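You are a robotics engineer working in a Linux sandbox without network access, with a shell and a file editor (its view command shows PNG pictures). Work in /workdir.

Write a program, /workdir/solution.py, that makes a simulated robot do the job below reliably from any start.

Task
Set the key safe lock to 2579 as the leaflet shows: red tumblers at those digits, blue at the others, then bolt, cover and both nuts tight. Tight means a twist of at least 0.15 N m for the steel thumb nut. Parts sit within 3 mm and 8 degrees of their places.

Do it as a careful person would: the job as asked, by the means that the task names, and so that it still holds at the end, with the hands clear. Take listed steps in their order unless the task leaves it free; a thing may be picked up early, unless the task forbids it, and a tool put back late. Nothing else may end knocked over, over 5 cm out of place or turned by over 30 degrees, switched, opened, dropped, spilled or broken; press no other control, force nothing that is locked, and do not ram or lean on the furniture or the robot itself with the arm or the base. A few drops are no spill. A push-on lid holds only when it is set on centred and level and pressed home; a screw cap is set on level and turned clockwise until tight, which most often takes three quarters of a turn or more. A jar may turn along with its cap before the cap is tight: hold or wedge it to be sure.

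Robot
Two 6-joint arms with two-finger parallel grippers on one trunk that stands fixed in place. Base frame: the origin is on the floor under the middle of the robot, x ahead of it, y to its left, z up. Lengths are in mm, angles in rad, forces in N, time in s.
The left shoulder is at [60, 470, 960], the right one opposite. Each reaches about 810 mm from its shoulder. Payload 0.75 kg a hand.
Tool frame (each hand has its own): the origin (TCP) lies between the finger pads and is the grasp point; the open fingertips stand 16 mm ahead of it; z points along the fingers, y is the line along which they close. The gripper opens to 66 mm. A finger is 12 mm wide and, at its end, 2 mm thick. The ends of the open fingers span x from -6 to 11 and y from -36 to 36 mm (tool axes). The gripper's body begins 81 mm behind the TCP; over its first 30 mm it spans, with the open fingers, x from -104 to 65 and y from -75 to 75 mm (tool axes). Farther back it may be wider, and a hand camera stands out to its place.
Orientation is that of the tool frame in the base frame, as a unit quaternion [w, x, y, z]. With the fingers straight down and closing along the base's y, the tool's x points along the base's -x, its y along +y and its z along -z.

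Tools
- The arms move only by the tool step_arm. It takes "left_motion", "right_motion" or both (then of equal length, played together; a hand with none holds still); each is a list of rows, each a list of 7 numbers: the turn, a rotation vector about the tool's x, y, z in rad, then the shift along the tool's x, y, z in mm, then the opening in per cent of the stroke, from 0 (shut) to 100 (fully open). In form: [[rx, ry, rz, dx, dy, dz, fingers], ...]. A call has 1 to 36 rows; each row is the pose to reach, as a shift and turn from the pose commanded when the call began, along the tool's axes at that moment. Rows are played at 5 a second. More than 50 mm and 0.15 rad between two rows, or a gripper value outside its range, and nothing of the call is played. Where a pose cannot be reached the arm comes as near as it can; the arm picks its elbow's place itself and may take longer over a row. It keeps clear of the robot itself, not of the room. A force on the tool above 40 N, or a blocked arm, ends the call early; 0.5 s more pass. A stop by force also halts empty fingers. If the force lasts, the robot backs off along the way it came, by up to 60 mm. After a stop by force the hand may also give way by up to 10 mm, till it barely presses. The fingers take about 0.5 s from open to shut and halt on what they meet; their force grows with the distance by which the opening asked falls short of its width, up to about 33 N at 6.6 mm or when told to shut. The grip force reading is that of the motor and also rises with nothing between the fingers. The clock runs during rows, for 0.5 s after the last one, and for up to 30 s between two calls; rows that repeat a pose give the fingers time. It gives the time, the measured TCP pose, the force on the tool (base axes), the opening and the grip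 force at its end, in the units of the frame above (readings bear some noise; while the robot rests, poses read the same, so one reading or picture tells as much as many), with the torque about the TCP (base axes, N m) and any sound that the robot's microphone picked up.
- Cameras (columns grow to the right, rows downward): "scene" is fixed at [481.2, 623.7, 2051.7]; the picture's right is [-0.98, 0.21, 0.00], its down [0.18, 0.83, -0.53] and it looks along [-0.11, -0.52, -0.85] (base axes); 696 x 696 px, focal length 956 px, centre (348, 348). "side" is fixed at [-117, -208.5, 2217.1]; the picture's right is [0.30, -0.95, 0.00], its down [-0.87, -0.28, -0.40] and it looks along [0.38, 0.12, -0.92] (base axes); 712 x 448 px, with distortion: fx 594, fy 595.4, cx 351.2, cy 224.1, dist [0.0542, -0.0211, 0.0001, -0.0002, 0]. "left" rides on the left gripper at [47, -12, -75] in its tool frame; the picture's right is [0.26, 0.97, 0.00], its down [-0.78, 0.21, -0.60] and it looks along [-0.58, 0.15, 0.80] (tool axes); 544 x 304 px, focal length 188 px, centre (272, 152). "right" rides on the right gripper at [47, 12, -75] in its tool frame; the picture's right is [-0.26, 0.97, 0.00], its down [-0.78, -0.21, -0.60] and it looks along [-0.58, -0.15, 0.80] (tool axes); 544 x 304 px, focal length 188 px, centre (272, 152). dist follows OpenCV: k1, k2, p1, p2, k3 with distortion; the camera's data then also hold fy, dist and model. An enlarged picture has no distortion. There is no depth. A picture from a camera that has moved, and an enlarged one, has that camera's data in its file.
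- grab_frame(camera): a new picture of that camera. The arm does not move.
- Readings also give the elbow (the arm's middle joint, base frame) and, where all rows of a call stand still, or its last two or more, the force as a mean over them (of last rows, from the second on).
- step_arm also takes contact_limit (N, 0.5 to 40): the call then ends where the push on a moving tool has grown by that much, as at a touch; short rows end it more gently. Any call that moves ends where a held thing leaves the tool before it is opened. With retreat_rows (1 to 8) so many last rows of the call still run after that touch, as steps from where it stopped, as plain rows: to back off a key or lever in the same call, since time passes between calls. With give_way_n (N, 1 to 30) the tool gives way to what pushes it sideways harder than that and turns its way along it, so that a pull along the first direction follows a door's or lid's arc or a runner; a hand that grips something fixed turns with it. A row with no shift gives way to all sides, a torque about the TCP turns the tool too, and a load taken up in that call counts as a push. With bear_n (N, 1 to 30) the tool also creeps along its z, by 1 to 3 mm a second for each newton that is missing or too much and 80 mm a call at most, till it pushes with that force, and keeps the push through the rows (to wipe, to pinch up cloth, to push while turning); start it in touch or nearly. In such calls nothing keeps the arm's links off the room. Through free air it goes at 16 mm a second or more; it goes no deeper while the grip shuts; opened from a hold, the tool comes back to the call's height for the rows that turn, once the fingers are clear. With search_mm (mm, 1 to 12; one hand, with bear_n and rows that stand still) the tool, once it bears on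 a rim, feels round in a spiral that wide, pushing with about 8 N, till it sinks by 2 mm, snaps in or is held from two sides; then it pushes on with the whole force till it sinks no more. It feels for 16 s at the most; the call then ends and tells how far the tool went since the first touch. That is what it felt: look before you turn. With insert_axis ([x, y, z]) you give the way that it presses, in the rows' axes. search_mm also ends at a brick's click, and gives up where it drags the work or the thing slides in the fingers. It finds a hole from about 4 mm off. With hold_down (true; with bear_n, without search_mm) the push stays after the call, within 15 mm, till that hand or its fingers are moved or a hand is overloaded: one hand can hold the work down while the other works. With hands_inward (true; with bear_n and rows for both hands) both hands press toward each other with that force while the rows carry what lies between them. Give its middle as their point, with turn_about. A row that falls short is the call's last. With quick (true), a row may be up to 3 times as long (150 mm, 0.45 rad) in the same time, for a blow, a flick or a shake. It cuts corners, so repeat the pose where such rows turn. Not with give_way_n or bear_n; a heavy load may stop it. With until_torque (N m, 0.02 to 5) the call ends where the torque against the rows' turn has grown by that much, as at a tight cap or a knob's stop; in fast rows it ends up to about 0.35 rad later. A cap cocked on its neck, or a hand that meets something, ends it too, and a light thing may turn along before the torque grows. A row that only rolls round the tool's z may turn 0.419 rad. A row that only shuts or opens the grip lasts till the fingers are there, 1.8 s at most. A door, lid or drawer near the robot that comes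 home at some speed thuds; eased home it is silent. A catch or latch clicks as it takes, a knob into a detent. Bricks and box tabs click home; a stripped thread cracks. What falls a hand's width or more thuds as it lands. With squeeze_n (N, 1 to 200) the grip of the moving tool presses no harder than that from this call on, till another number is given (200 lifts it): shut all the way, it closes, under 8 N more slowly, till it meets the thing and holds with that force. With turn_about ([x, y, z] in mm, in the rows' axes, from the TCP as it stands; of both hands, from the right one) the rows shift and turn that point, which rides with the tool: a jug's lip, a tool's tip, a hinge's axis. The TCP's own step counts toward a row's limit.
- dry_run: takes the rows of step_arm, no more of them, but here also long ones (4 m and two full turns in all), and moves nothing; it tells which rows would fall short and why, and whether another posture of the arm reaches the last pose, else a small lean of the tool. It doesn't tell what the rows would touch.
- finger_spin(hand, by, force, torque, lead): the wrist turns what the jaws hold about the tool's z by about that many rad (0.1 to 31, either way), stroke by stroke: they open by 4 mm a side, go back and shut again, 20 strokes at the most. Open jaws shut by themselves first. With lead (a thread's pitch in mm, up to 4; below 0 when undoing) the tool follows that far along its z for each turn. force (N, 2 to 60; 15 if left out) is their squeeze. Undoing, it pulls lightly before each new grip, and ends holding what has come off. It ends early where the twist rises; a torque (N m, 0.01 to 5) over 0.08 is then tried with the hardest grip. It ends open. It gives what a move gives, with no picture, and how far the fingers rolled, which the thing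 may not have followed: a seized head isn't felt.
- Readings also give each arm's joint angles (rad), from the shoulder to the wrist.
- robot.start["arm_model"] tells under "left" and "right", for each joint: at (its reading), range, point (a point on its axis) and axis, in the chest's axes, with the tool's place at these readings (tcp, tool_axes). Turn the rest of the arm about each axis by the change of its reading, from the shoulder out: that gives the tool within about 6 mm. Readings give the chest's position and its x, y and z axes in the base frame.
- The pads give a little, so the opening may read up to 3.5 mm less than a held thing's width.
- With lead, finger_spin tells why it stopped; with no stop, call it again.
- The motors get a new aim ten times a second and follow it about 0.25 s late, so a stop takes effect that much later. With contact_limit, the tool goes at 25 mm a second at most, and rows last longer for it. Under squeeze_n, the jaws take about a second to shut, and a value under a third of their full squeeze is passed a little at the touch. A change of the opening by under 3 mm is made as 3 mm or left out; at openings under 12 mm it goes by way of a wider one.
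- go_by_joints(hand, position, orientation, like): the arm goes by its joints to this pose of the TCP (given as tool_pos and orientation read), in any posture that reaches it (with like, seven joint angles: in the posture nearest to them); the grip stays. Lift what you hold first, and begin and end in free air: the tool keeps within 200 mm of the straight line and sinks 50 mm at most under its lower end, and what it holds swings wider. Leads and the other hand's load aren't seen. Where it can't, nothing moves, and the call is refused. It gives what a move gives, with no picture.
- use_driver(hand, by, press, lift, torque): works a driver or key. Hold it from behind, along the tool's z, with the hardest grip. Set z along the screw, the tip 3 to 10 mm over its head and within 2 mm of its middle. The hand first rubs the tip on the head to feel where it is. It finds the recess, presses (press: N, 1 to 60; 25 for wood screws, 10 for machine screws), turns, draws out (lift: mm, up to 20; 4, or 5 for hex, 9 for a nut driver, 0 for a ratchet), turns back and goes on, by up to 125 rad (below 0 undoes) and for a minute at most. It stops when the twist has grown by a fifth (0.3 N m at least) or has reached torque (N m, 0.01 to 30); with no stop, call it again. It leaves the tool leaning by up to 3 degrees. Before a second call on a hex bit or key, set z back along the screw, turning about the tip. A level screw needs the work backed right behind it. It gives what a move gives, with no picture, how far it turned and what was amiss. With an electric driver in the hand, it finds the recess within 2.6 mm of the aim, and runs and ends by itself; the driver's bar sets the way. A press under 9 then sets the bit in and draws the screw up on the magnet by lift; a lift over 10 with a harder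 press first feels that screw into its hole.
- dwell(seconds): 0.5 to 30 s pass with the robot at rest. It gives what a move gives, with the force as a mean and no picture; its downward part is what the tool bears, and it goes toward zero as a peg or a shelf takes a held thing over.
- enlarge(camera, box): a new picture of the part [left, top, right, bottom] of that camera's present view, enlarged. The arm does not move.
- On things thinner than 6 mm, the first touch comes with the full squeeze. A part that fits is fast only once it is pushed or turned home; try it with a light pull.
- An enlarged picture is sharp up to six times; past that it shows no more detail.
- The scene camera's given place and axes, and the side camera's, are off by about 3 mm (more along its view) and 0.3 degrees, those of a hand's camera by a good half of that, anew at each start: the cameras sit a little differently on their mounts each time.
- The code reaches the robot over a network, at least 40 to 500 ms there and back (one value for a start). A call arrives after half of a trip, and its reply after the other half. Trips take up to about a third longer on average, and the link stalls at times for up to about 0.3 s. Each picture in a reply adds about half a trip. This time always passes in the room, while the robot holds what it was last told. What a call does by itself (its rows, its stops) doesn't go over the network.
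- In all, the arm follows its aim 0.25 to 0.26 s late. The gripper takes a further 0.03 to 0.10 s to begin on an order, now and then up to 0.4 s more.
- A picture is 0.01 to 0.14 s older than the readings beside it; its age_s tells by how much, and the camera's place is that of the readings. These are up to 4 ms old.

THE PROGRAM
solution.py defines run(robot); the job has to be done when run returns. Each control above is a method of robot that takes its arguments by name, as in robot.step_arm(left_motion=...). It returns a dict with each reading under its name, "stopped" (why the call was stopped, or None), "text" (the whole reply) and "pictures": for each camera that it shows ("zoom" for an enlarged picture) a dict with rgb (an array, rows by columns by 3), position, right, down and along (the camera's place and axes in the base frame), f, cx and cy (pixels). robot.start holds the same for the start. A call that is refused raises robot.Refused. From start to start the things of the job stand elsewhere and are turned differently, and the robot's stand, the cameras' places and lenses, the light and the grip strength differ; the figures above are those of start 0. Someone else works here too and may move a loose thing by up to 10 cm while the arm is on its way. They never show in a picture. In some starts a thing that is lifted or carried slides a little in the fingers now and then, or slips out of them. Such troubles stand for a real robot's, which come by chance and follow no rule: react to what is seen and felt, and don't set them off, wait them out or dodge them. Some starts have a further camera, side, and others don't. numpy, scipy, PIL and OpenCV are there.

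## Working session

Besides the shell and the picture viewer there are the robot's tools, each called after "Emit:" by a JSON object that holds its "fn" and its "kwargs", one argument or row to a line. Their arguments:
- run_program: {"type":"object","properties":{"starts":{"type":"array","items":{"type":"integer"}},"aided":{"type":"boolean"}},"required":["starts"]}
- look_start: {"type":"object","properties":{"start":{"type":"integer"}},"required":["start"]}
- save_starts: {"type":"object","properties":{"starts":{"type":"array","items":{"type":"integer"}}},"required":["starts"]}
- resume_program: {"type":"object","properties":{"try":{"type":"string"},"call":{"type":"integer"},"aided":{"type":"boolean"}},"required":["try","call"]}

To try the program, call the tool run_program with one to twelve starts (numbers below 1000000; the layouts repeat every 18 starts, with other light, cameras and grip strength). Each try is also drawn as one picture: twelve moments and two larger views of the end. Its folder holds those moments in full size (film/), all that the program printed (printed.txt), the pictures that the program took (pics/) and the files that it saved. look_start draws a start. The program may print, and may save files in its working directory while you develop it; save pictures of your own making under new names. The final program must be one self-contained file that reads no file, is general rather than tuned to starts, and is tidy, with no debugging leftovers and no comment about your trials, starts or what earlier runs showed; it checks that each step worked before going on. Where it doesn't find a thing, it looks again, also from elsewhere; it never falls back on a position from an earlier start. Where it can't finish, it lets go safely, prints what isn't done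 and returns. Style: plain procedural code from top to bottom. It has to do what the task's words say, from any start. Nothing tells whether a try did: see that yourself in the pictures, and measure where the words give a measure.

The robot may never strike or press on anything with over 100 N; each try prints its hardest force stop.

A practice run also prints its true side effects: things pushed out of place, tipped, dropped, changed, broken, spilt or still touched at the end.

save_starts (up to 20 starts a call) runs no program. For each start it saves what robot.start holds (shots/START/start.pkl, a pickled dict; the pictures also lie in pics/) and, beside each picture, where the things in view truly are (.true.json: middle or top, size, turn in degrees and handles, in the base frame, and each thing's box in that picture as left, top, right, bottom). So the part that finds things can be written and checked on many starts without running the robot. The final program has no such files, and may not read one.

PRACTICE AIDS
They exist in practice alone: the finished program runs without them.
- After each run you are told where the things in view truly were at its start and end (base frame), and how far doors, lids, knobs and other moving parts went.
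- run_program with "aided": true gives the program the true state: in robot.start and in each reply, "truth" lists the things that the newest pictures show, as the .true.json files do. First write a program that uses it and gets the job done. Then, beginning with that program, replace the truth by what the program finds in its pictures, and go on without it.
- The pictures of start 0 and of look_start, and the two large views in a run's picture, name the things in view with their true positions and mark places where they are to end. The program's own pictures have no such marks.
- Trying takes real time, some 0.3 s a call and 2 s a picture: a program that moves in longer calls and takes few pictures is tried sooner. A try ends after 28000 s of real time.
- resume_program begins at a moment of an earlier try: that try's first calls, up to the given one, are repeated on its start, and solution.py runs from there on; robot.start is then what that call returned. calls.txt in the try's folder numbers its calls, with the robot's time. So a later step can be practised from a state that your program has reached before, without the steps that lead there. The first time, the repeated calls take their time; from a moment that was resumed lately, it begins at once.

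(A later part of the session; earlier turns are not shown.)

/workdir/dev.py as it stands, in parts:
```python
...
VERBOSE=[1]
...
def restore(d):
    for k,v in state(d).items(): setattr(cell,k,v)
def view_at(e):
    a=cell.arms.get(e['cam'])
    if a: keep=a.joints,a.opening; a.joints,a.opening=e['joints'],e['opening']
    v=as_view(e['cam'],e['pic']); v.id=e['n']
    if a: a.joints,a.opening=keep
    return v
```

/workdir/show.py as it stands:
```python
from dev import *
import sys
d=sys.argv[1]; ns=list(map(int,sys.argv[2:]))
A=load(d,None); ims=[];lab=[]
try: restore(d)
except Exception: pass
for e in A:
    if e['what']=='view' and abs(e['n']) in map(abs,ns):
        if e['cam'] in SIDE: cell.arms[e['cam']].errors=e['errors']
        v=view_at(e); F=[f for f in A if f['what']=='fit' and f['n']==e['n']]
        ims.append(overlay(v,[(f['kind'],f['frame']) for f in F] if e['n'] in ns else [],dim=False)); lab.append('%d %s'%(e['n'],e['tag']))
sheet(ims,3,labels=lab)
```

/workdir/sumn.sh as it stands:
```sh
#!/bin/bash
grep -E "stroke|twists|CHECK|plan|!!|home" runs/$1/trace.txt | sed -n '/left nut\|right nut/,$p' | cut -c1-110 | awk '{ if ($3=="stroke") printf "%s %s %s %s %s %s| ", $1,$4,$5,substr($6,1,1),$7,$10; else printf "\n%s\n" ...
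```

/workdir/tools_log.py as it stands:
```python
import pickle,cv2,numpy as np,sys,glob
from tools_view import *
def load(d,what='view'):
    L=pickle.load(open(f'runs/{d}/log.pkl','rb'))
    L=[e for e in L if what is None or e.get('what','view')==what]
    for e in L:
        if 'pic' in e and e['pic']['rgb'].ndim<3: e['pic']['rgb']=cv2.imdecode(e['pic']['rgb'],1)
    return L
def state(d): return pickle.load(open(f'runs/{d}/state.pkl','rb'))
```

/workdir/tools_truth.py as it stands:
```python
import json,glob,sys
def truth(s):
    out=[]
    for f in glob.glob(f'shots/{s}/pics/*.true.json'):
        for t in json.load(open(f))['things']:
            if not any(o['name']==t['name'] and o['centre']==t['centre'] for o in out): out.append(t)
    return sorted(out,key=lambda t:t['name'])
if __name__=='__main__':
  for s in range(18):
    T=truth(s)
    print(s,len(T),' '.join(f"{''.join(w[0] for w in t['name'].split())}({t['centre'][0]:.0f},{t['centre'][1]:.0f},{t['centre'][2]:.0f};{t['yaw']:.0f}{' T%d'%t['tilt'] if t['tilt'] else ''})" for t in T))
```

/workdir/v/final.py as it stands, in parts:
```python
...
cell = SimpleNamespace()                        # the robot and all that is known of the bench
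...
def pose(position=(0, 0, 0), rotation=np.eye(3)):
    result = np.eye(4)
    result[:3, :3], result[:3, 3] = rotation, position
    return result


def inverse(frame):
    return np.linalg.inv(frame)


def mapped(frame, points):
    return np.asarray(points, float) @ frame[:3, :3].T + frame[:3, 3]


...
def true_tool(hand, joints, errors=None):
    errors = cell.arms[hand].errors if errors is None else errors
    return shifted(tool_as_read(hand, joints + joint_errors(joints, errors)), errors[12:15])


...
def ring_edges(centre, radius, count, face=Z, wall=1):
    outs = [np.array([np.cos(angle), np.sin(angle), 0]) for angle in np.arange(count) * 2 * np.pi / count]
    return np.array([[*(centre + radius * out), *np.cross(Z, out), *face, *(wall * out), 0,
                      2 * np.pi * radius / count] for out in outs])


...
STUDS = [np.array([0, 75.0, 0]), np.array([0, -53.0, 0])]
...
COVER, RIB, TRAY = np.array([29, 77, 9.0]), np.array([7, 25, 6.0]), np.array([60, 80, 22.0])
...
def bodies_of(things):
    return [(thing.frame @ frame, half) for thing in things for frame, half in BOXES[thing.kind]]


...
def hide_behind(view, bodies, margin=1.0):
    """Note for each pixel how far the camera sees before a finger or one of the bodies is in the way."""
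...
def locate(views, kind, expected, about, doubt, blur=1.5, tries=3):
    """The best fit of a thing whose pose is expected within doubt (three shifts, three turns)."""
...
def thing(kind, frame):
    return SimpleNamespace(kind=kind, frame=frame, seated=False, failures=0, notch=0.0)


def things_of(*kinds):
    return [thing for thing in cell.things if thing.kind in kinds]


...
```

```bash
cd /workdir; grep -v "settle\|lower" runs/028_start53/trace.txt | cut -c1-140 | head -40; grep -v "settle\|lower" runs/026_start49/trace.txt | cut -c1-140 | head -24; ./sumn.sh 027_start95; python t60.py 027_start95
```

```text
[726 0s] CHECKPOINT left nut
[726 0s] plan nut right 22 3.97 True [-105.08 -138.79  -21.16] [ 0.15 75.   25.5 ]
[729 1443s] look nut 0.84 100.79 [0.87] [ 0.17 -1.27  0.99] [0. 0. 1.]
[738 1458s] shut [-0.34  1.26  1.27 -3.98 -6.79  0.75] 21.8
[741 1464s] hold 0.92 88.63 [ 0.22 -0.05  0.05 -0.31 -5.1   0.11] 21.8
[742 1464s] door 1.0 56.78 [-0.18  0.23  0.08 -0.08  0.42  0.98]
[743 1464s] door 1.0 56.78 [-0.24  0.23  0.07 -0.07  0.3   1.06]
[745 1470s] hold 0.85 80.88 [-0.    0.03  0.   -1.42 -4.38  0.07] 21.8
[763 1500s] door search 0.64 0.97 [-0.63  1.   -0.  ]
[774 1531s] found nut 0.58 [-103.28 -140.    -21.1 ] [-0.  0.  1.]
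[774 1531s] CHECKPOINT left nut
[774 1531s] plan nut right 22 3.99 True [ -88.74 -212.3   -20.97] [ 0.61 75.   25.5 ]
[777 1541s] look nut 0.83 100.06 [0.89] [-0.49 -0.76  0.97] [ 0. -0.  1.]
[787 1558s] shut [ 0.29  0.54  1.17 -5.61  3.01 -2.07] 21.8
[790 1564s] hold 0.88 85.68 [ 0.36 -0.07  0.22  1.35 -3.57  0.04] 21.8
[791 1564s] door 0.94 64.81 [ 0.01  1.55  1.99 -3.08 -1.28  7.47]
[791 1564s] error [ 0.09 -3.2   6.62 -3.56 -9.85]
[800 1592s] hold 0.82 79.76 [ 0.01 -0.    0.02  0.53 -1.06 -0.04] 21.8
[801 1592s] door 1.0 56.72 [ 0.72 -0.88 -0.29 -0.18 -0.28  1.09]
[802 1592s] door 1.0 68.85 [ 0.55 -1.34  1.51 -2.33 -3.16  1.39]
[802 1592s] error [-0.12  1.67  4.47  3.55 -2.13]
[804 1596s] hold 0.82 80.32 [-0.03  0.    0.03 -0.42 -1.1   0.02] 21.8
[805 1596s] door 1.0 56.72 [-0.13 -0.79 -0.29 -0.06 -0.18 -1.09]
[806 1596s] door 1.0 56.72 [-0.22 -0.77 -0.29 -0.07 -0.27 -0.68]
[808 1604s] hold 0.81 78.65 [ 0.01  0.04 -0.01 -1.16 -2.38 -0.  ] 21.8
[827 1637s] door search 0.65 0.97 [-0.99 -0.09 -0.  ]
[836 1660s] found nut 0.61 [ -88.54 -211.94  -20.72] [-0. -0.  1.]
[836 1660s] CHECKPOINT left nut
[836 1660s] plan nut right 22 4.01 True [-103.43 -140.12  -21.1 ] [ 0.67 75.   25.5 ]
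[840 1673s] look nut 0.88 103.67 [0.88] [-0.25 -0.34  0.71] [0. 0. 1.]
[848 1687s] shut [-0.02  0.81  0.17 -4.04  0.35  1.38] 21.8
[851 1693s] hold 0.93 89.76 [ 0.56 -0.08  0.13  0.42 -7.8   0.11] 21.8
[852 1693s] door 1.0 60.82 [-0.1  -0.84 -0.31 -0.54 -0.03  5.9 ]
[852 1693s] error [ -0.31  -0.92   5.16   0.61 -11.36]
[855 1701s] hold 0.86 83.28 [ 0.12  0.01 -0.15 -0.72 -0.28  0.05] 21.8
[856 1701s] door 1.0 56.72 [ 0.08 -0.01  0.    0.02  0.01 -0.47]
[857 1701s] door 1.0 56.72 [-0.09  0.07  0.02 -0.03  0.01  0.81]
[859 1707s] hold 0.78 72.72 [ -0.19   0.09  -0.34   1.5  -66.03  -0.73] 21.6
[877 1739s] door search 0.64 0.96 [-0.39  0.83 -0.  ]
[888 1769s] found nut 0.6 [-93.5   -2.03 -20.95] [ 0. -0.  1.]
[1054 0s] CHECKPOINT left nut
[1054 0s] plan nut right 22 11.81 True [ -59.64 -183.36  -20.76] [ 0.43 75.   25.5 ]
[1058 1977s] look nut 0.93 111.4 [0.91] [-0.4  -0.33  0.15] [-0.  0.  1.]
[1069 1993s] shut [ 0.16 -0.21  1.55  0.57  2.09  2.66] 22.0
[1072 1999s] hold 0.84 81.6 [ 0.26  0.    0.06  0.36 -6.11 -0.1 ] 22.0
[1073 1999s] door 1.0 36.56 [-0.02 -0.44 -0.21 -0.22  0.16  0.51]
[1074 1999s] door 1.0 32.46 [-0.13 -0.37 -0.19 -0.11 -0.18  0.45]
[1076 2004s] hold 0.95 92.79 [ -0.59  -0.06   0.86  -1.4  -15.48   0.7 ] 22.0
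[1096 2037s] door search 0.6 0.98 [ 0.48 -1.41  0.  ]
[1107 2064s] found nut 0.58 [  72.42 -182.42  -21.3 ] [-0.  0.  1.]
[1107 2064s] CHECKPOINT left nut
[1107 2064s] plan nut right 22 11.92 True [ -75.35 -266.76  -21.63] [ 0.84 75.   25.5 ]
[1112 2080s] look nut 0.94 112.53 [0.91] [0.21 0.28 0.71] [-0. -0.  1.]
[1122 2096s] shut [ 0.71 -0.07  1.53  0.61  1.08  0.22] 21.6
[1126 2105s] hold 0.88 83.92 [ 0.1   0.01 -0.08  0.61 -4.01 -0.17] 21.6
[1127 2105s] door 1.0 32.52 [-0.88  0.53  0.14  0.06 -0.28  0.9 ]
[1128 2105s] door 0.4 60.77 [ 3.48 -0.43  2.41 -1.74 -3.    2.22]
[1130 2110s] hold 0.86 81.13 [-0.01  0.03  0.06 -0.72 -1.06  0.13] 21.6
[1150 2142s] door search 0.6 0.98 [-0.24 -0.29  0.  ]
[1162 2171s] found nut 0.6 [  37.12 -132.91  -21.32] [0. 0. 1.]
[1162 2171s] CHECKPOINT left nut
[1162 2171s] plan nut right 22 11.85 True [  37.12 -132.91  -21.32] [ 0.76 75.   25.5 ]
[1166 2184s] look nut 0.9 110.14 [0.85] [-0.75 -0.06  0.57] [0. 0. 1.]
[1174 2196s] shut [ 0.54  0.51  1.54 -0.32  4.98  2.86] 21.2
[983 0s] CHECKPOINT right nut
[983 0s] plan nut right 22 6.96 True [ -40.85 -251.35  -21.61] [ -0.44 -53.    25.5 ]
[1014 0.43 0.43 T 0.03 20.9| [1062 0.16 0.59 T 0.06 22.0| [1095 0.88 1.47 T 0.03 21.2| [1177 0.87 2.34 T 0.06 21.2| [1189 0.88 3.22 T 0.09 21.2| [1197 0.88 4.11 T 0.0 21.5| [1236 0.88 4.99 T -0.02 21.2| [1260 0.88 5.87 F 0.19 21.2| 
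[1267 2213s] twists [0.25 0.24 0.22 0.24 0.28 0.21 0.24]
[1290 2245s] !! step_arm stopped in row 3 (right hand): the torque grew by the amount asked; the commanded pos
[1290 0.0 5.87 F -0.08 22.0| 
[1297 2253s] twists [0.27 0.21 0.21 0.24 0.18 0.18 0.17]
[1305 2260s] home right nut 0.72 79.76 [ 0.07  0.05  1.34 -0.28 14.04 -0.01] [0.91]
027_start95 L5 right right time 2260 lean 0.13 elbow 0.50 strokes 9 max 0.88 regrips 32 settles 40 stops 0 tw 0.03 creep [0. 0.]
```

```bash
cd /workdir && python show.py 026_start49 1073 1074 1128 && cp v/a.png v/b.png && python show.py 028_start53 742 743 791 && python -c "
import cv2,numpy as np
a,b=cv2.imread('v/b.png'),cv2.imread('v/a.png'); w=max(a.shape[1],b.shape[1]); p=lambda i:np.pad(i,((0,0),(0,w-i.shape[1]),(0,0))); cv2.imwrite('v/a.png',np.vstack([p(a),p(b)]))"
```

```text
(no output)
```

View /workdir/v/a.png

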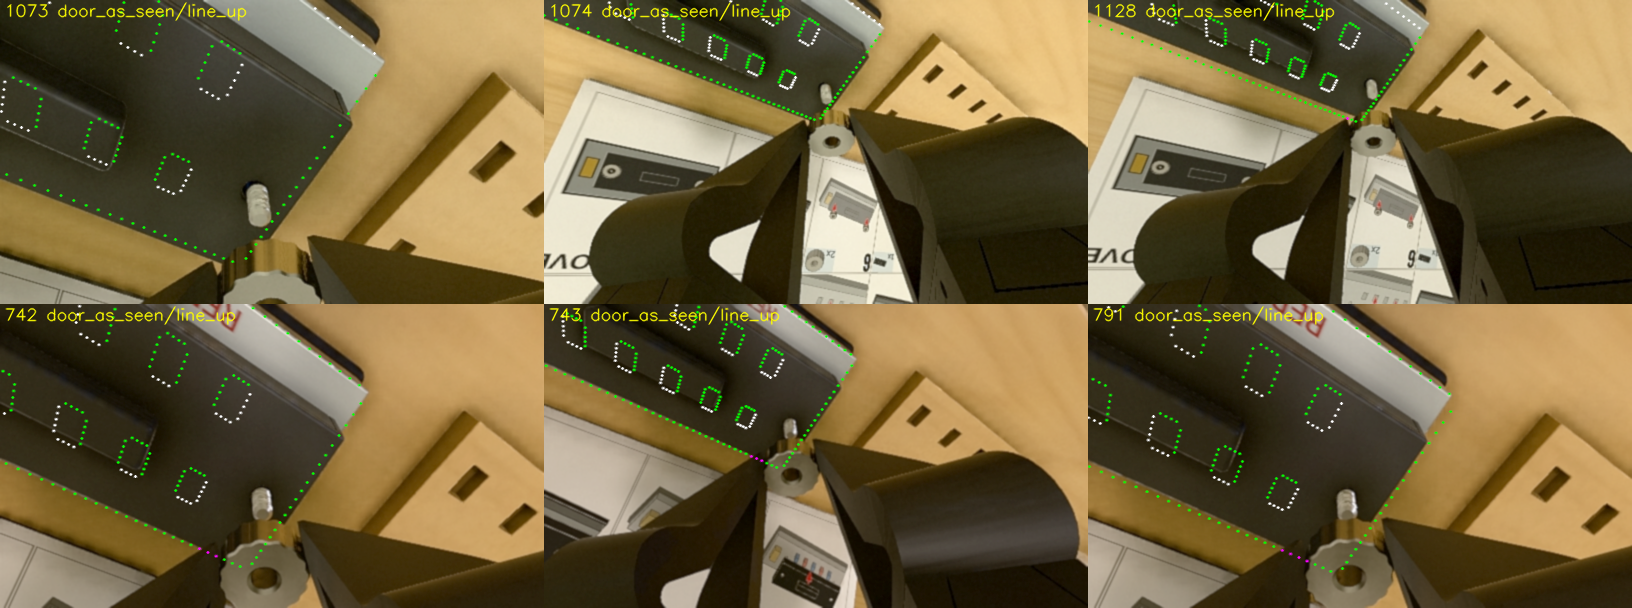

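```bash
cd /workdir && cat > t65.py <<'E'
from dev import *
import sys
VERBOSE.clear()
SEAT=pose(np.mean(STUDS,axis=0)+COVER[2]*Z)
STUD=np.vstack([ring_edges(0*Z,2.6,16,wall=0)])
for run in sys.argv[1:]:
    A=load(run,None); restore(run); k=0; seen=set()
    for e in A:
        if e['what']=='view' and e['tag']=='door_as_seen/line_up' and e['held'] and e['held'][0]=='nut':
            cell.things=[SimpleNamespace(**t) for t in e['things']]; cell.door=things_of('door')[0]
            cell.arms[e['cam']].errors=e['errors']; v=view_at(e)
            tool=true_tool(e['cam'],e['joints']); nut=tool@e['held'][1]
            si=int(np.argmin([np.linalg.norm(mapped(cell.door.frame,s)[:2]-nut[:2,3]) for s in STUDS])); stud=STUDS[si]
            if (si,k) in seen or sum(1 for a in seen if a[0]==si)>=3: continue
            seen.add((si,k)); k+=1
            F=[f for f in A if f['what']=='fit' and f['n']==e['n']][0]
            cover=things_of('cover')[0]; place=mapped(cell.door.frame,stud)
            others=[t for t in cell.things if t.seated and t.kind=='nut']
            hide_behind(v,bodies_of([cell.door])[2:]+bodies_of([thing('nut',nut)]+others),1.5)
            c=locate([v],'cover',cover.frame,pose(place),[1.5,1.5,1.5,0.008,0.008,0.008],1.0)
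            door2=c.frame@inverse(cover.frame)@cell.door.frame
            top=stud+31*Z
            print(run,e['n'],'stud',si,'roll %.1f'%e['joints'][5],'door %.2f %3.0f'%(F['share'],F['length']),'cover %.2f %3.0f'%(c.share,c.length),'door',mapped(F['frame'],top)-mapped(cell.door.frame,top),'diff',mapped(door2,top)-mapped(F['frame'],top))
E
python t65.py 024_start49 024_start95 024_start53 024_start48 024_start20 024_start76 024_start51 023_start35 026_start49 028_start53 027_start95 2>&1 | cut -c1-170
```

```text
024_start49 1070 stud 0 roll 2.7 door 1.00 142 cover 0.90  97 door [ 0.38 -0.22 -0.57] diff [ 0.26 -0.81  0.8 ]
024_start49 1074 stud 0 roll 2.7 door 1.00 155 cover 0.78 111 door [-0.89  2.53 -0.  ] diff [0.21 2.48 0.78]
024_start49 1086 stud 0 roll 2.7 door 1.00 130 cover 0.92 108 door [0.48 0.43 0.8 ] diff [1.65 2.67 4.12]
024_start95 688 stud 0 roll -2.8 door 0.80 142 cover 0.88 292 door [ 1.2  -0.52  1.97] diff [ 0.14 -0.07 -2.74]
024_start95 696 stud 0 roll -2.8 door 1.00 154 cover 0.82 277 door [ 0.1   0.41 -1.1 ] diff [ 0.12 -0.36  0.64]
024_start95 1005 stud 1 roll 2.8 door 1.00 227 cover 0.94 304 door [-0.82  0.09 -0.64] diff [-0.01  0.16  0.74]
024_start95 1011 stud 1 roll 2.8 door 0.98 219 cover 0.89 274 door [-0.91 -0.25 -1.21] diff [0.03 0.13 0.64]
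024_start95 1014 stud 1 roll 2.8 door 0.94 182 cover 0.82 236 door [ 0.01 -0.14 -0.91] diff [ 0.14 -0.8   0.22]
024_start53 743 stud 0 roll -2.8 door 1.00 162 cover 0.63 165 door [0.45 0.53 0.06] diff [3.18 0.05 2.78]
024_start53 751 stud 0 roll -2.7 door 1.00 158 cover 0.79 203 door [-0.18  0.42  0.04] diff [ 0.03 -0.38 -1.04]
024_start53 1149 stud 1 roll 0.1 door 0.96 226 cover 0.86 373 door [-1.25 -0.84 -0.54] diff [1.03 0.55 1.1 ]
024_start53 1154 stud 1 roll 0.1 door 1.00 215 cover 0.91 358 door [ 0.33 -0.07  0.06] diff [ 0.99  0.64 -0.65]
024_start48 681 stud 0 roll 0.8 door 1.00 179 cover 0.90 443 door [0.16 1.26 0.13] diff [ 0.3  -0.88 -0.29]
024_start48 685 stud 0 roll 0.8 door 1.00 171 cover 0.89 417 door [-1.32 -0.72 -0.09] diff [0.81 0.07 0.65]
024_start48 688 stud 0 roll 0.8 door 1.00 171 cover 0.86 400 door [ 0.04 -0.12 -0.  ] diff [0.94 0.09 0.61]
024_start48 1157 stud 1 roll -0.2 door 0.92 272 cover 0.94 306 door [-0.56 -1.87 -0.66] diff [0.08 1.58 0.13]
024_start48 1160 stud 1 roll -0.2 door 0.98 248 cover 0.93 215 door [ 0.    1.48 -0.7 ] diff [-0.07  0.38 -0.05]
024_start48 1166 stud 1 roll -0.2 door 0.98 248 cover 0.96 257 door [ 0.   -0.07 -0.43] diff [1.39 0.38 0.26]
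024_start20 636 stud 0 roll 1.0 door 1.00 175 cover 0.88 434 door [-1.62  0.24 -0.04] diff [0.8  0.27 1.06]
024_start20 648 stud 0 roll 1.0 door 1.00 171 cover 0.94 432 door [0.11 0.56 0.04] diff [1.05 0.33 1.1 ]
024_start20 659 stud 0 roll 1.0 door 1.00 166 cover 0.88 400 door [ 0.31 -0.36 -0.  ] diff [0.95 0.36 0.94]
024_start20 850 stud 1 roll 0.0 door 0.95 297 cover 0.98 340 door [-1.11 -2.36 -1.5 ] diff [0.78 2.23 2.17]
024_start20 858 stud 1 roll 0.0 door 0.87 218 cover 0.89 167 door [-0.38  2.    0.48] diff [-2.16 -0.16  2.91]
024_start20 864 stud 1 roll 0.0 door 0.97 231 cover 0.97 227 door [ 0.75 -1.04 -0.85] diff [0.82 1.18 1.37]
024_start76 831 stud 0 roll 2.9 door 1.00 178 cover 0.89 260 door [-0.18 -0.58 -0.98] diff [0.12 1.   0.53]
024_start76 834 stud 0 roll 2.9 door 1.00 162 cover 0.78 214 door [ 0.26 -0.03 -0.36] diff [0.14 1.06 0.33]
024_start76 988 stud 1 roll 0.0 door 1.00 248 cover 0.91 206 door [-0.27 -0.48 -1.17] diff [ 0.16 -0.    1.02]
024_start76 993 stud 1 roll 0.0 door 0.98 236 cover 0.93 172 door [-0.15  0.19 -1.23] diff [0.28 0.15 0.69]
024_start51 621 stud 0 roll 0.6 door 1.00 175 cover 0.90 428 door [-0.67  0.59 -0.01] diff [ 1.18 -0.76  0.05]
024_start51 624 stud 0 roll 0.6 door 1.00 171 cover 0.90 404 door [-0.03  0.1   0.  ] diff [ 0.94 -0.77  0.33]
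024_start51 813 stud 1 roll -0.1 door 1.00 218 cover 0.92 371 door [-2.35  0.39  2.4 ] diff [ 1.57 -1.04 -2.13]
024_start51 818 stud 1 roll -0.1 door 1.00 203 cover 0.94 314 door [ 0.11 -0.29  0.09] diff [ 0.59 -0.14  2.6 ]
023_start35 868 stud 0 roll 0.0 door 1.00  57 cover 0.93 351 door [0.03 0.36 0.13] diff [ 0.1   0.44 -0.21]
023_start35 917 stud 0 roll -0.0 door 1.00  57 cover 0.88 334 door [-0.17 -0.18 -0.08] diff [ 0.47  0.95 -1.46]
023_start35 966 stud 0 roll 0.0 door 0.87  53 cover 0.81 307 door [-0.04  2.22  0.85] diff [ 0.28 -1.09 -1.72]
023_start35 1271 stud 1 roll -0.2 door 1.00 272 cover 0.93 271 door [-0.01 -0.7  -0.54] diff [ 0.4  -0.5   0.63]
023_start35 1276 stud 1 roll -0.2 door 1.00 260 cover 0.93 245 door [-0.07  0.13 -0.42] diff [ 1.4  -0.71  0.64]
026_start49 1073 stud 0 roll 0.0 door 1.00  37 cover 0.87 264 door [-0.02 -0.43 -0.21] diff [ 0.6  -0.12 -0.51]
026_start49 1074 stud 0 roll 0.0 door 1.00  32 cover 0.94 417 door [-0.13 -0.36 -0.19] diff [ 0.53 -0.84 -0.13]
026_start49 1127 stud 0 roll 0.0 door 1.00  33 cover 0.88 262 door [-0.89  0.53  0.14] diff [ 0.81  0.31 -1.21]
028_start53 742 stud 0 roll -0.0 door 1.00  57 cover 0.90 340 door [-0.17  0.24  0.08] diff [ 0.03  1.25 -1.33]
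028_start53 743 stud 0 roll -0.0 door 1.00  57 cover 0.87 405 door [-0.23  0.23  0.07] diff [ 0.14 -0.09  0.37]
028_start53 791 stud 0 roll -0.0 door 0.94  65 cover 0.91 359 door [-0.03  1.65  1.99] diff [ 0.54 -1.16 -3.75]
027_start95 1001 stud 1 roll 0.1 door 1.00 230 cover 0.93 413 door [-0.81 -0.17 -0.95] diff [-0.18 -0.24 -0.19]
027_start95 1005 stud 1 roll 0.1 door 1.00 231 cover 0.95 357 door [ 0.18 -0.07 -0.91] diff [-0.13 -0.32 -0.21]
```

```bash
cd /workdir && ls && wc -l src/*.py && cat src/60_handle.py
```

```text
dev.py
ed.py
exp
lib0.py
mk.sh
mkfinal.py
old
pics
runs
shots
show.py
solution.py
src
start0
sumn.sh
t1.py
t10.py
t11.py
t12.py
t13.py
t14.py
t15.py
t16.py
t17.py
t18.py
t19.py
t2.py
t20.py
t21.py
t22.py
t23.py
t24.py
t25.py
t26.py
t27.py
t28.py
t29.py
t3.py
t30.py
t31.py
t32.py
t33.py
t4.py
t40.py
t41.py
t42.py
t43.py
t44.py
t45.py
t46.py
t5.py
t50.py
t51.py
t52.py
t53.py
t54.py
t6.py
t60.py
t61.py
t62.py
t63.py
t64.py
t65.py
t7.py
t8.py
t9.py
tools_log.py
tools_montage.py
tools_reach.py
tools_truth.py
tools_view.py
v
  187 src/10_geometry.py
  148 src/20_motion.py
  358 src/30_vision.py
   53 src/35_calibrate.py
   57 src/37_find.py
   99 src/40_travel.py
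  186 src/45_survey.py
  117 src/50_plan.py
  254 src/60_handle.py
  180 src/65_screw.py
  187 src/70_job.py
 1826 total


# ---------------------------------------------------------------- looking closely

NOTCH = {"red": 4.5, "blue": -4.5}              # height of the notch on a tumbler that is the right way up


def nearest_alike(kind, frame, wanted):
    return max(alike_poses(kind, frame), key=lambda variant: (variant[:3, :3] * wanted[:3, :3]).sum())


def underside(kind, frame):
    """The point under a part's middle, level with its lowest corner."""
    return frame[:3, 3] - Z * (np.abs(frame[2, :3]) @ BOXES[kind][0][1])


def close_view(hand, kind, frame, margin):
    return take(hand, mapped(frame, CORNERS * (BOXES[kind][0][1] + margin)))


def notch_sign(view, kind, frame):
    """How much more clearly a tumbler shows its notch where it should than where it would if upside down."""
    eye = mapped(inverse(frame), view.frame[:3, 3])
    if abs(unit(eye)[1]) < 0.2:
        return 0.0
    clearness = []
    for height in (NOTCH[kind], -NOTCH[kind]):
        points = np.array([[[x, 4 * np.sign(eye[1]), height + z] for x in np.arange(-4, 5)]
                           for z in np.arange(-3.5, 3.6, 0.25)])
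        pixels, depth = project(view, mapped(frame, points))
        if in_sight(view, pixels, depth).mean() < 0.8:
            return 0.0
        profile = np.median(np.log(sample(view.rgb, pixels) + 15), axis=1)
        clearness.append(np.linalg.norm(profile[7:-7] - (profile[:-14] + profile[14:]) / 2, axis=1).max())
    return clearness[0] - clearness[1]


def find_in_view(view, part):
    """Find a loose part anew in a close view. Returns whether it is still about where it was."""
    hide_behind(view, obstacles(part))
    doubt, step = [2.5, 2.5, 1, 0.006, 0.006, 0.08], 3.0 if part.kind == "cover" else 1.5
    match = locate([view], part.kind, part.frame, pose(part.frame[:3, 3]), doubt, 1.0, 6)
    if match.share < 0.8:
        places = underside(part.kind, part.frame) + grid(*[np.arange(-9, 9.1, step)] * 2, 0)
        for guess in best_matches([view], part.kind, resting_poses([view], part.kind, places, step), 0.6 * step, 3):
            other = locate([view], part.kind, guess.frame, pose(guess.frame[:3, 3]), doubt, 1.0, 6)
            match = other if other.share > match.share + 0.05 else match
    if part.kind == "nut":                      # its collar may be at the other end
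        other_way = shifted(match.frame @ FLIP, 4.2 * match.frame[:3, 2] * [1, 1, 0])
        other = locate([view], "nut", other_way, pose(other_way[:3, 3]), doubt, 1.0, 6)
        lying = abs(match.frame[2, 2]) < 0.5 and abs(part.frame[2, 2]) < 0.5       # one view leaves that open
        match = other if (other.frame[:3, 2] @ part.frame[:3, 2] > 0 if lying
                          else other.length > match.length + 8) else match
    trace("look", part.kind, match.share, match.length, filled([view], part.kind, match.frame[None]), match.frame[:3, 3] - part.frame[:3, 3], match.frame[2, :3])
    if match.share < (0.5 if part.kind == "nut" else 0.6) or filled([view], part.kind, match.frame[None]) < 0.2:
        return False
    turned_over = part.kind in PEGS and match.frame[:3, 2] @ part.frame[:3, 2] < -0.3
    part.frame = match.frame @ FLIP if turned_over else match.frame
    if part.kind in NOTCH:
        part.notch += notch_sign(view, part.kind, part.frame)
        trace("notch", part.notch)
        if part.notch < (-0.12 if part.frame[2, 2] > 0.9 else 0):
            part.frame, part.notch = part.frame @ FLIP, -part.notch
    return True


def read_notch(part):
    """Look at a lying tumbler from several sides until it is clear which end is its top."""
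    hand = nearer_hand(part.frame[:3, 3])
    for view in tour(hand, mapped(part.frame, CORNERS * (TUMBLER + 12)), 170, 5):
        if find_in_view(view, part) and part.notch > 0.15:
            return


def holding(hand):
    arm = cell.arms[hand]
    return arm.held is not None and arm.opening > arm.width - 4.5


def measure_hold(hand):
    """Measure how the part sits in the fingers, for it may have slid. Returns whether it was made out."""
    arm = cell.arms[hand]
    tool, part = tool_now(hand), arm.held
    if not holding(hand):
        return False
    view = close_view(hand, part.kind, tool @ arm.hold, 6)
    hide_behind(view, obstacles(part))
    expected, pivot = tool @ arm.hold, tool @ pose(TIP)
    found = fit([view], EDGES[part.kind], expected, pivot, np.repeat([0.5, 0.012], 3), reaches=(0.6, 0.5, 0.4))
    for slide in (1.0, 4.0):
        if found.share < 0.88:
            other = locate([view], part.kind, expected, pivot, [slide, 0.3, slide, 0.015, 0.05 * slide, 0.015],
                           0.3 + 0.3 * slide, 6)
            found = other if other.share > found.share + 0.05 else found
    trace("hold", found.share, found.length, found.change * [1, 1, 1, 1e3, 1e3, 1e3], arm.opening)
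    if found.share > 0.55:
        arm.hold = inverse(tool) @ found.frame
    return found.share > 0.55


def door_as_seen(hand, place, reaches=(50, 110)):
    """The door's pose as the hand's camera sees it round a place on it, from where the arm stands now."""
    arm, place = cell.arms[hand], mapped(cell.door.frame, place * [1, 1, 0])
    load = [thing(arm.held.kind, tool_now(hand) @ arm.hold)] if arm.held else []
    for reach in reaches:
        view = take(hand, place + CORNERS * [reach, reach, 0])
        hide_behind(view, obstacles(arm.held, cell.door) + bodies_of([cell.door])[2:] + bodies_of(load), 1.5)
        found = locate([view], "door", cell.door.frame, pose(place), [1.5, 1.5, 1.5, 0.008, 0.008, 0.008], 1.0)
        trace("door", found.share, found.length, found.change * [1, 1, 1, 1e3, 1e3, 1e3])
        if found.share > 0.6 and found.length > 60:
            note_door(found.frame)
            return found.frame
    return None


# ---------------------------------------------------------------- taking a part

def lift(hand, height=45):
    cell.arms[hand].shaken = False
    return glide(hand, raised(hand, cell.arms[hand].aim, height), 6)


def let_go(hand):
    arm = cell.arms[hand]
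    ease(hand)
    arm.held.frame, arm.held = tool_now(hand) @ arm.hold, None
    set_fingers(hand, arm.width + FINGER_PLAY - 2)
    lift(hand)


def grasp_part(part, move):
    """Go down round the part, shut the fingers and lift it. Returns whether the fingers hold something."""
    hand, grasp = move.grasp.hand, move.grasp
    arm, tool = cell.arms[hand], nearest_alike(part.kind, part.frame, move.start) @ grasp.tool
    set_fingers(hand, grasp.width + FINGER_PLAY)
    settle(hand, tool, TIP, 20, 0.9)
    if on_target(hand, tool, TIP, 2) and lower(hand, TIP, mapped(tool, TIP)[2], 10) < 3:
        set_fingers(hand, 0)
        offset = change_between(tool, tool_now(hand))
        trace("shut", offset * [1, 1, 1, 1e3, 1e3, 1e3], arm.opening)
        arm.held, arm.width, arm.hold = part, grasp.width, inverse(nudged(grasp.tool, offset * [1, 0, 1, 0, 1, 0]))
        if abs(arm.opening + 1 - grasp.width) > 2.5:
            let_go(hand)
            return False
    lift(hand)
    return arm.held is part


def pick(part, seat):
    """Look at the part and take it. Returns the move that it is taken for, if the fingers shut on it."""
    if part.kind in NOTCH and part.frame[2, 2] < 0.9 and part.notch < 0.15:
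        read_notch(part)
    for _ in range(4):
        move = plan_move(part, seat)
        if not move:
            return None
        hand = move.grasp.hand
        trace("plan", part.kind, hand, move.grasp.width, move.cost, move.final, part.frame[:3, 3] - cell.door.frame[:3, 3], move.end[:3, 3] - cell.door.frame[:3, 3])
        if not travel(hand, raised(hand, joints_for(hand, move.start @ move.grasp.tool), 40)):
            return None
        set_fingers(hand, 50)
        if not find_in_view(close_view(hand, part.kind, part.frame, 12), part) and not part.failures:
            return None
        change = change_between(move.start, nearest_alike(part.kind, part.frame, move.start))
        if np.linalg.norm(change[:3]) < 5 and np.linalg.norm(change[3:]) < 0.2:
            return move if grasp_part(part, move) else None
    return None


# ---------------------------------------------------------------- setting a part down

def posture_for(hand, frame):
    """The cost of bringing the held part to a pose, and the best of its alike poses for that."""
    arm = cell.arms[hand]
    grasp = SimpleNamespace(hand=hand, tool=inverse(arm.hold), width=arm.width, short=0)
    return best_posture(arm.held.kind, frame, grasp, obstacles(arm.held))


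def carry(hand, frame, height):
    """Bring the held part to a height above a pose. Returns whether it arrived in the fingers."""
    arm = cell.arms[hand]
    goal = raised(hand, joints_for(hand, frame @ inverse(arm.hold)), height)
    return any(holding(hand) and travel(hand, goal) for _ in range(3)) and holding(hand)


def set_on_bench(hand, wanted=None):
    """Put the held part down in the wanted pose or, failing that, on any free spot of the bench."""
    arm = cell.arms[hand]
    part = arm.held
    cost, end = (np.inf, None) if wanted is None else posture_for(hand, wanted)
    if np.isinf(cost):
        cost, end = min((posture_for(hand, frame) for frame in [part.frame, *staging_poses(part)]),
                        key=lambda option: option[0])
    if carry(hand, end, 25):
        measure_hold(hand)
        tool = end @ inverse(arm.hold)
        settle(hand, tool, mapped(inverse(tool), underside(part.kind, end)), 15, 1.5)
    if holding(hand):
        lower(hand, mapped(arm.hold @ inverse(end), underside(part.kind, end)), underside(part.kind, end)[2] - 3, 7)
    let_go(hand)
    part.frame = shifted(part.frame, Z * (underside(part.kind, end) - underside(part.kind, part.frame)))


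def work_in(hand, foot, height):
    """Press the held part down lightly, shaking it where it sticks. Returns how much of the way is left."""
    arm = cell.arms[hand]
    for strength in (0.5, 0.7, 0.9):
        if lower(hand, foot, height, 9) < 2.5:
            break
        play(hand, [arm.aim + DITHER * strength * size for size in FADING])
    return height_of(hand, foot) - height


def line_up(hand, entry, depth):
    """Hold the part just above a pose on the door, steering by the hand's camera; the cover hides the door,
    so it goes by the door's last pose. Returns the part's lowest point in the tool frame and its goal height."""
    arm = cell.arms[hand]
    kind = arm.held.kind
    for look in range(6):
        if not measure_hold(hand):
            return None
        door = cell.door.frame if kind == "cover" else door_as_seen(hand, entry[:3, 3])
        if door is None:
            return None
        tool, rim = door @ entry @ inverse(arm.hold), underside(kind, door @ entry)
        foot = mapped(inverse(tool), rim)
        tool = within_reach(hand, tool, foot)
        if clearance(shifted(tool, -depth * Z), *hand_points(arm.width + 5), obstacles(arm.held)) < -1:
            return None
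        trace("error", landing_error(hand, arm.joints, tool, foot) * [1, 1, 1e3, 1e3, 1e3])
        if arm.shaken and on_target(hand, tool, foot, 0.7 + 0.1 * look):
            return foot, rim[2]
        settle(hand, tool, foot, 10, 0.6)
    return None


def insert(hand, seat, planned):
    """Bring the held part down into or onto its seat; where it sticks at the way in, try a little aside.
    Returns whether it went in. It stays in the fingers."""
    end = nearest_alike(seat.kind, cell.door.frame @ seat.frame, planned)
    if not carry(hand, shifted(end, seat.depth * Z), 20):
        return False
    entry = shifted(inverse(cell.door.frame) @ end, seat.depth * Z)
    for aside in ((0, 0), (0, 0), (1, 1), (-1, -1), (1, -1), (-1, 1)):
        lined_up = line_up(hand, shifted(entry, [*aside, 0]), seat.depth)
        if not lined_up:
            break
        foot, rim = lined_up
        left = work_in(hand, foot, rim - seat.push)
        trace("entered", seat.push - left)
        if left < min(7, seat.push / 2):
            return holding(hand)
        lift(hand, 50 + seat.push - left)
    return False
```

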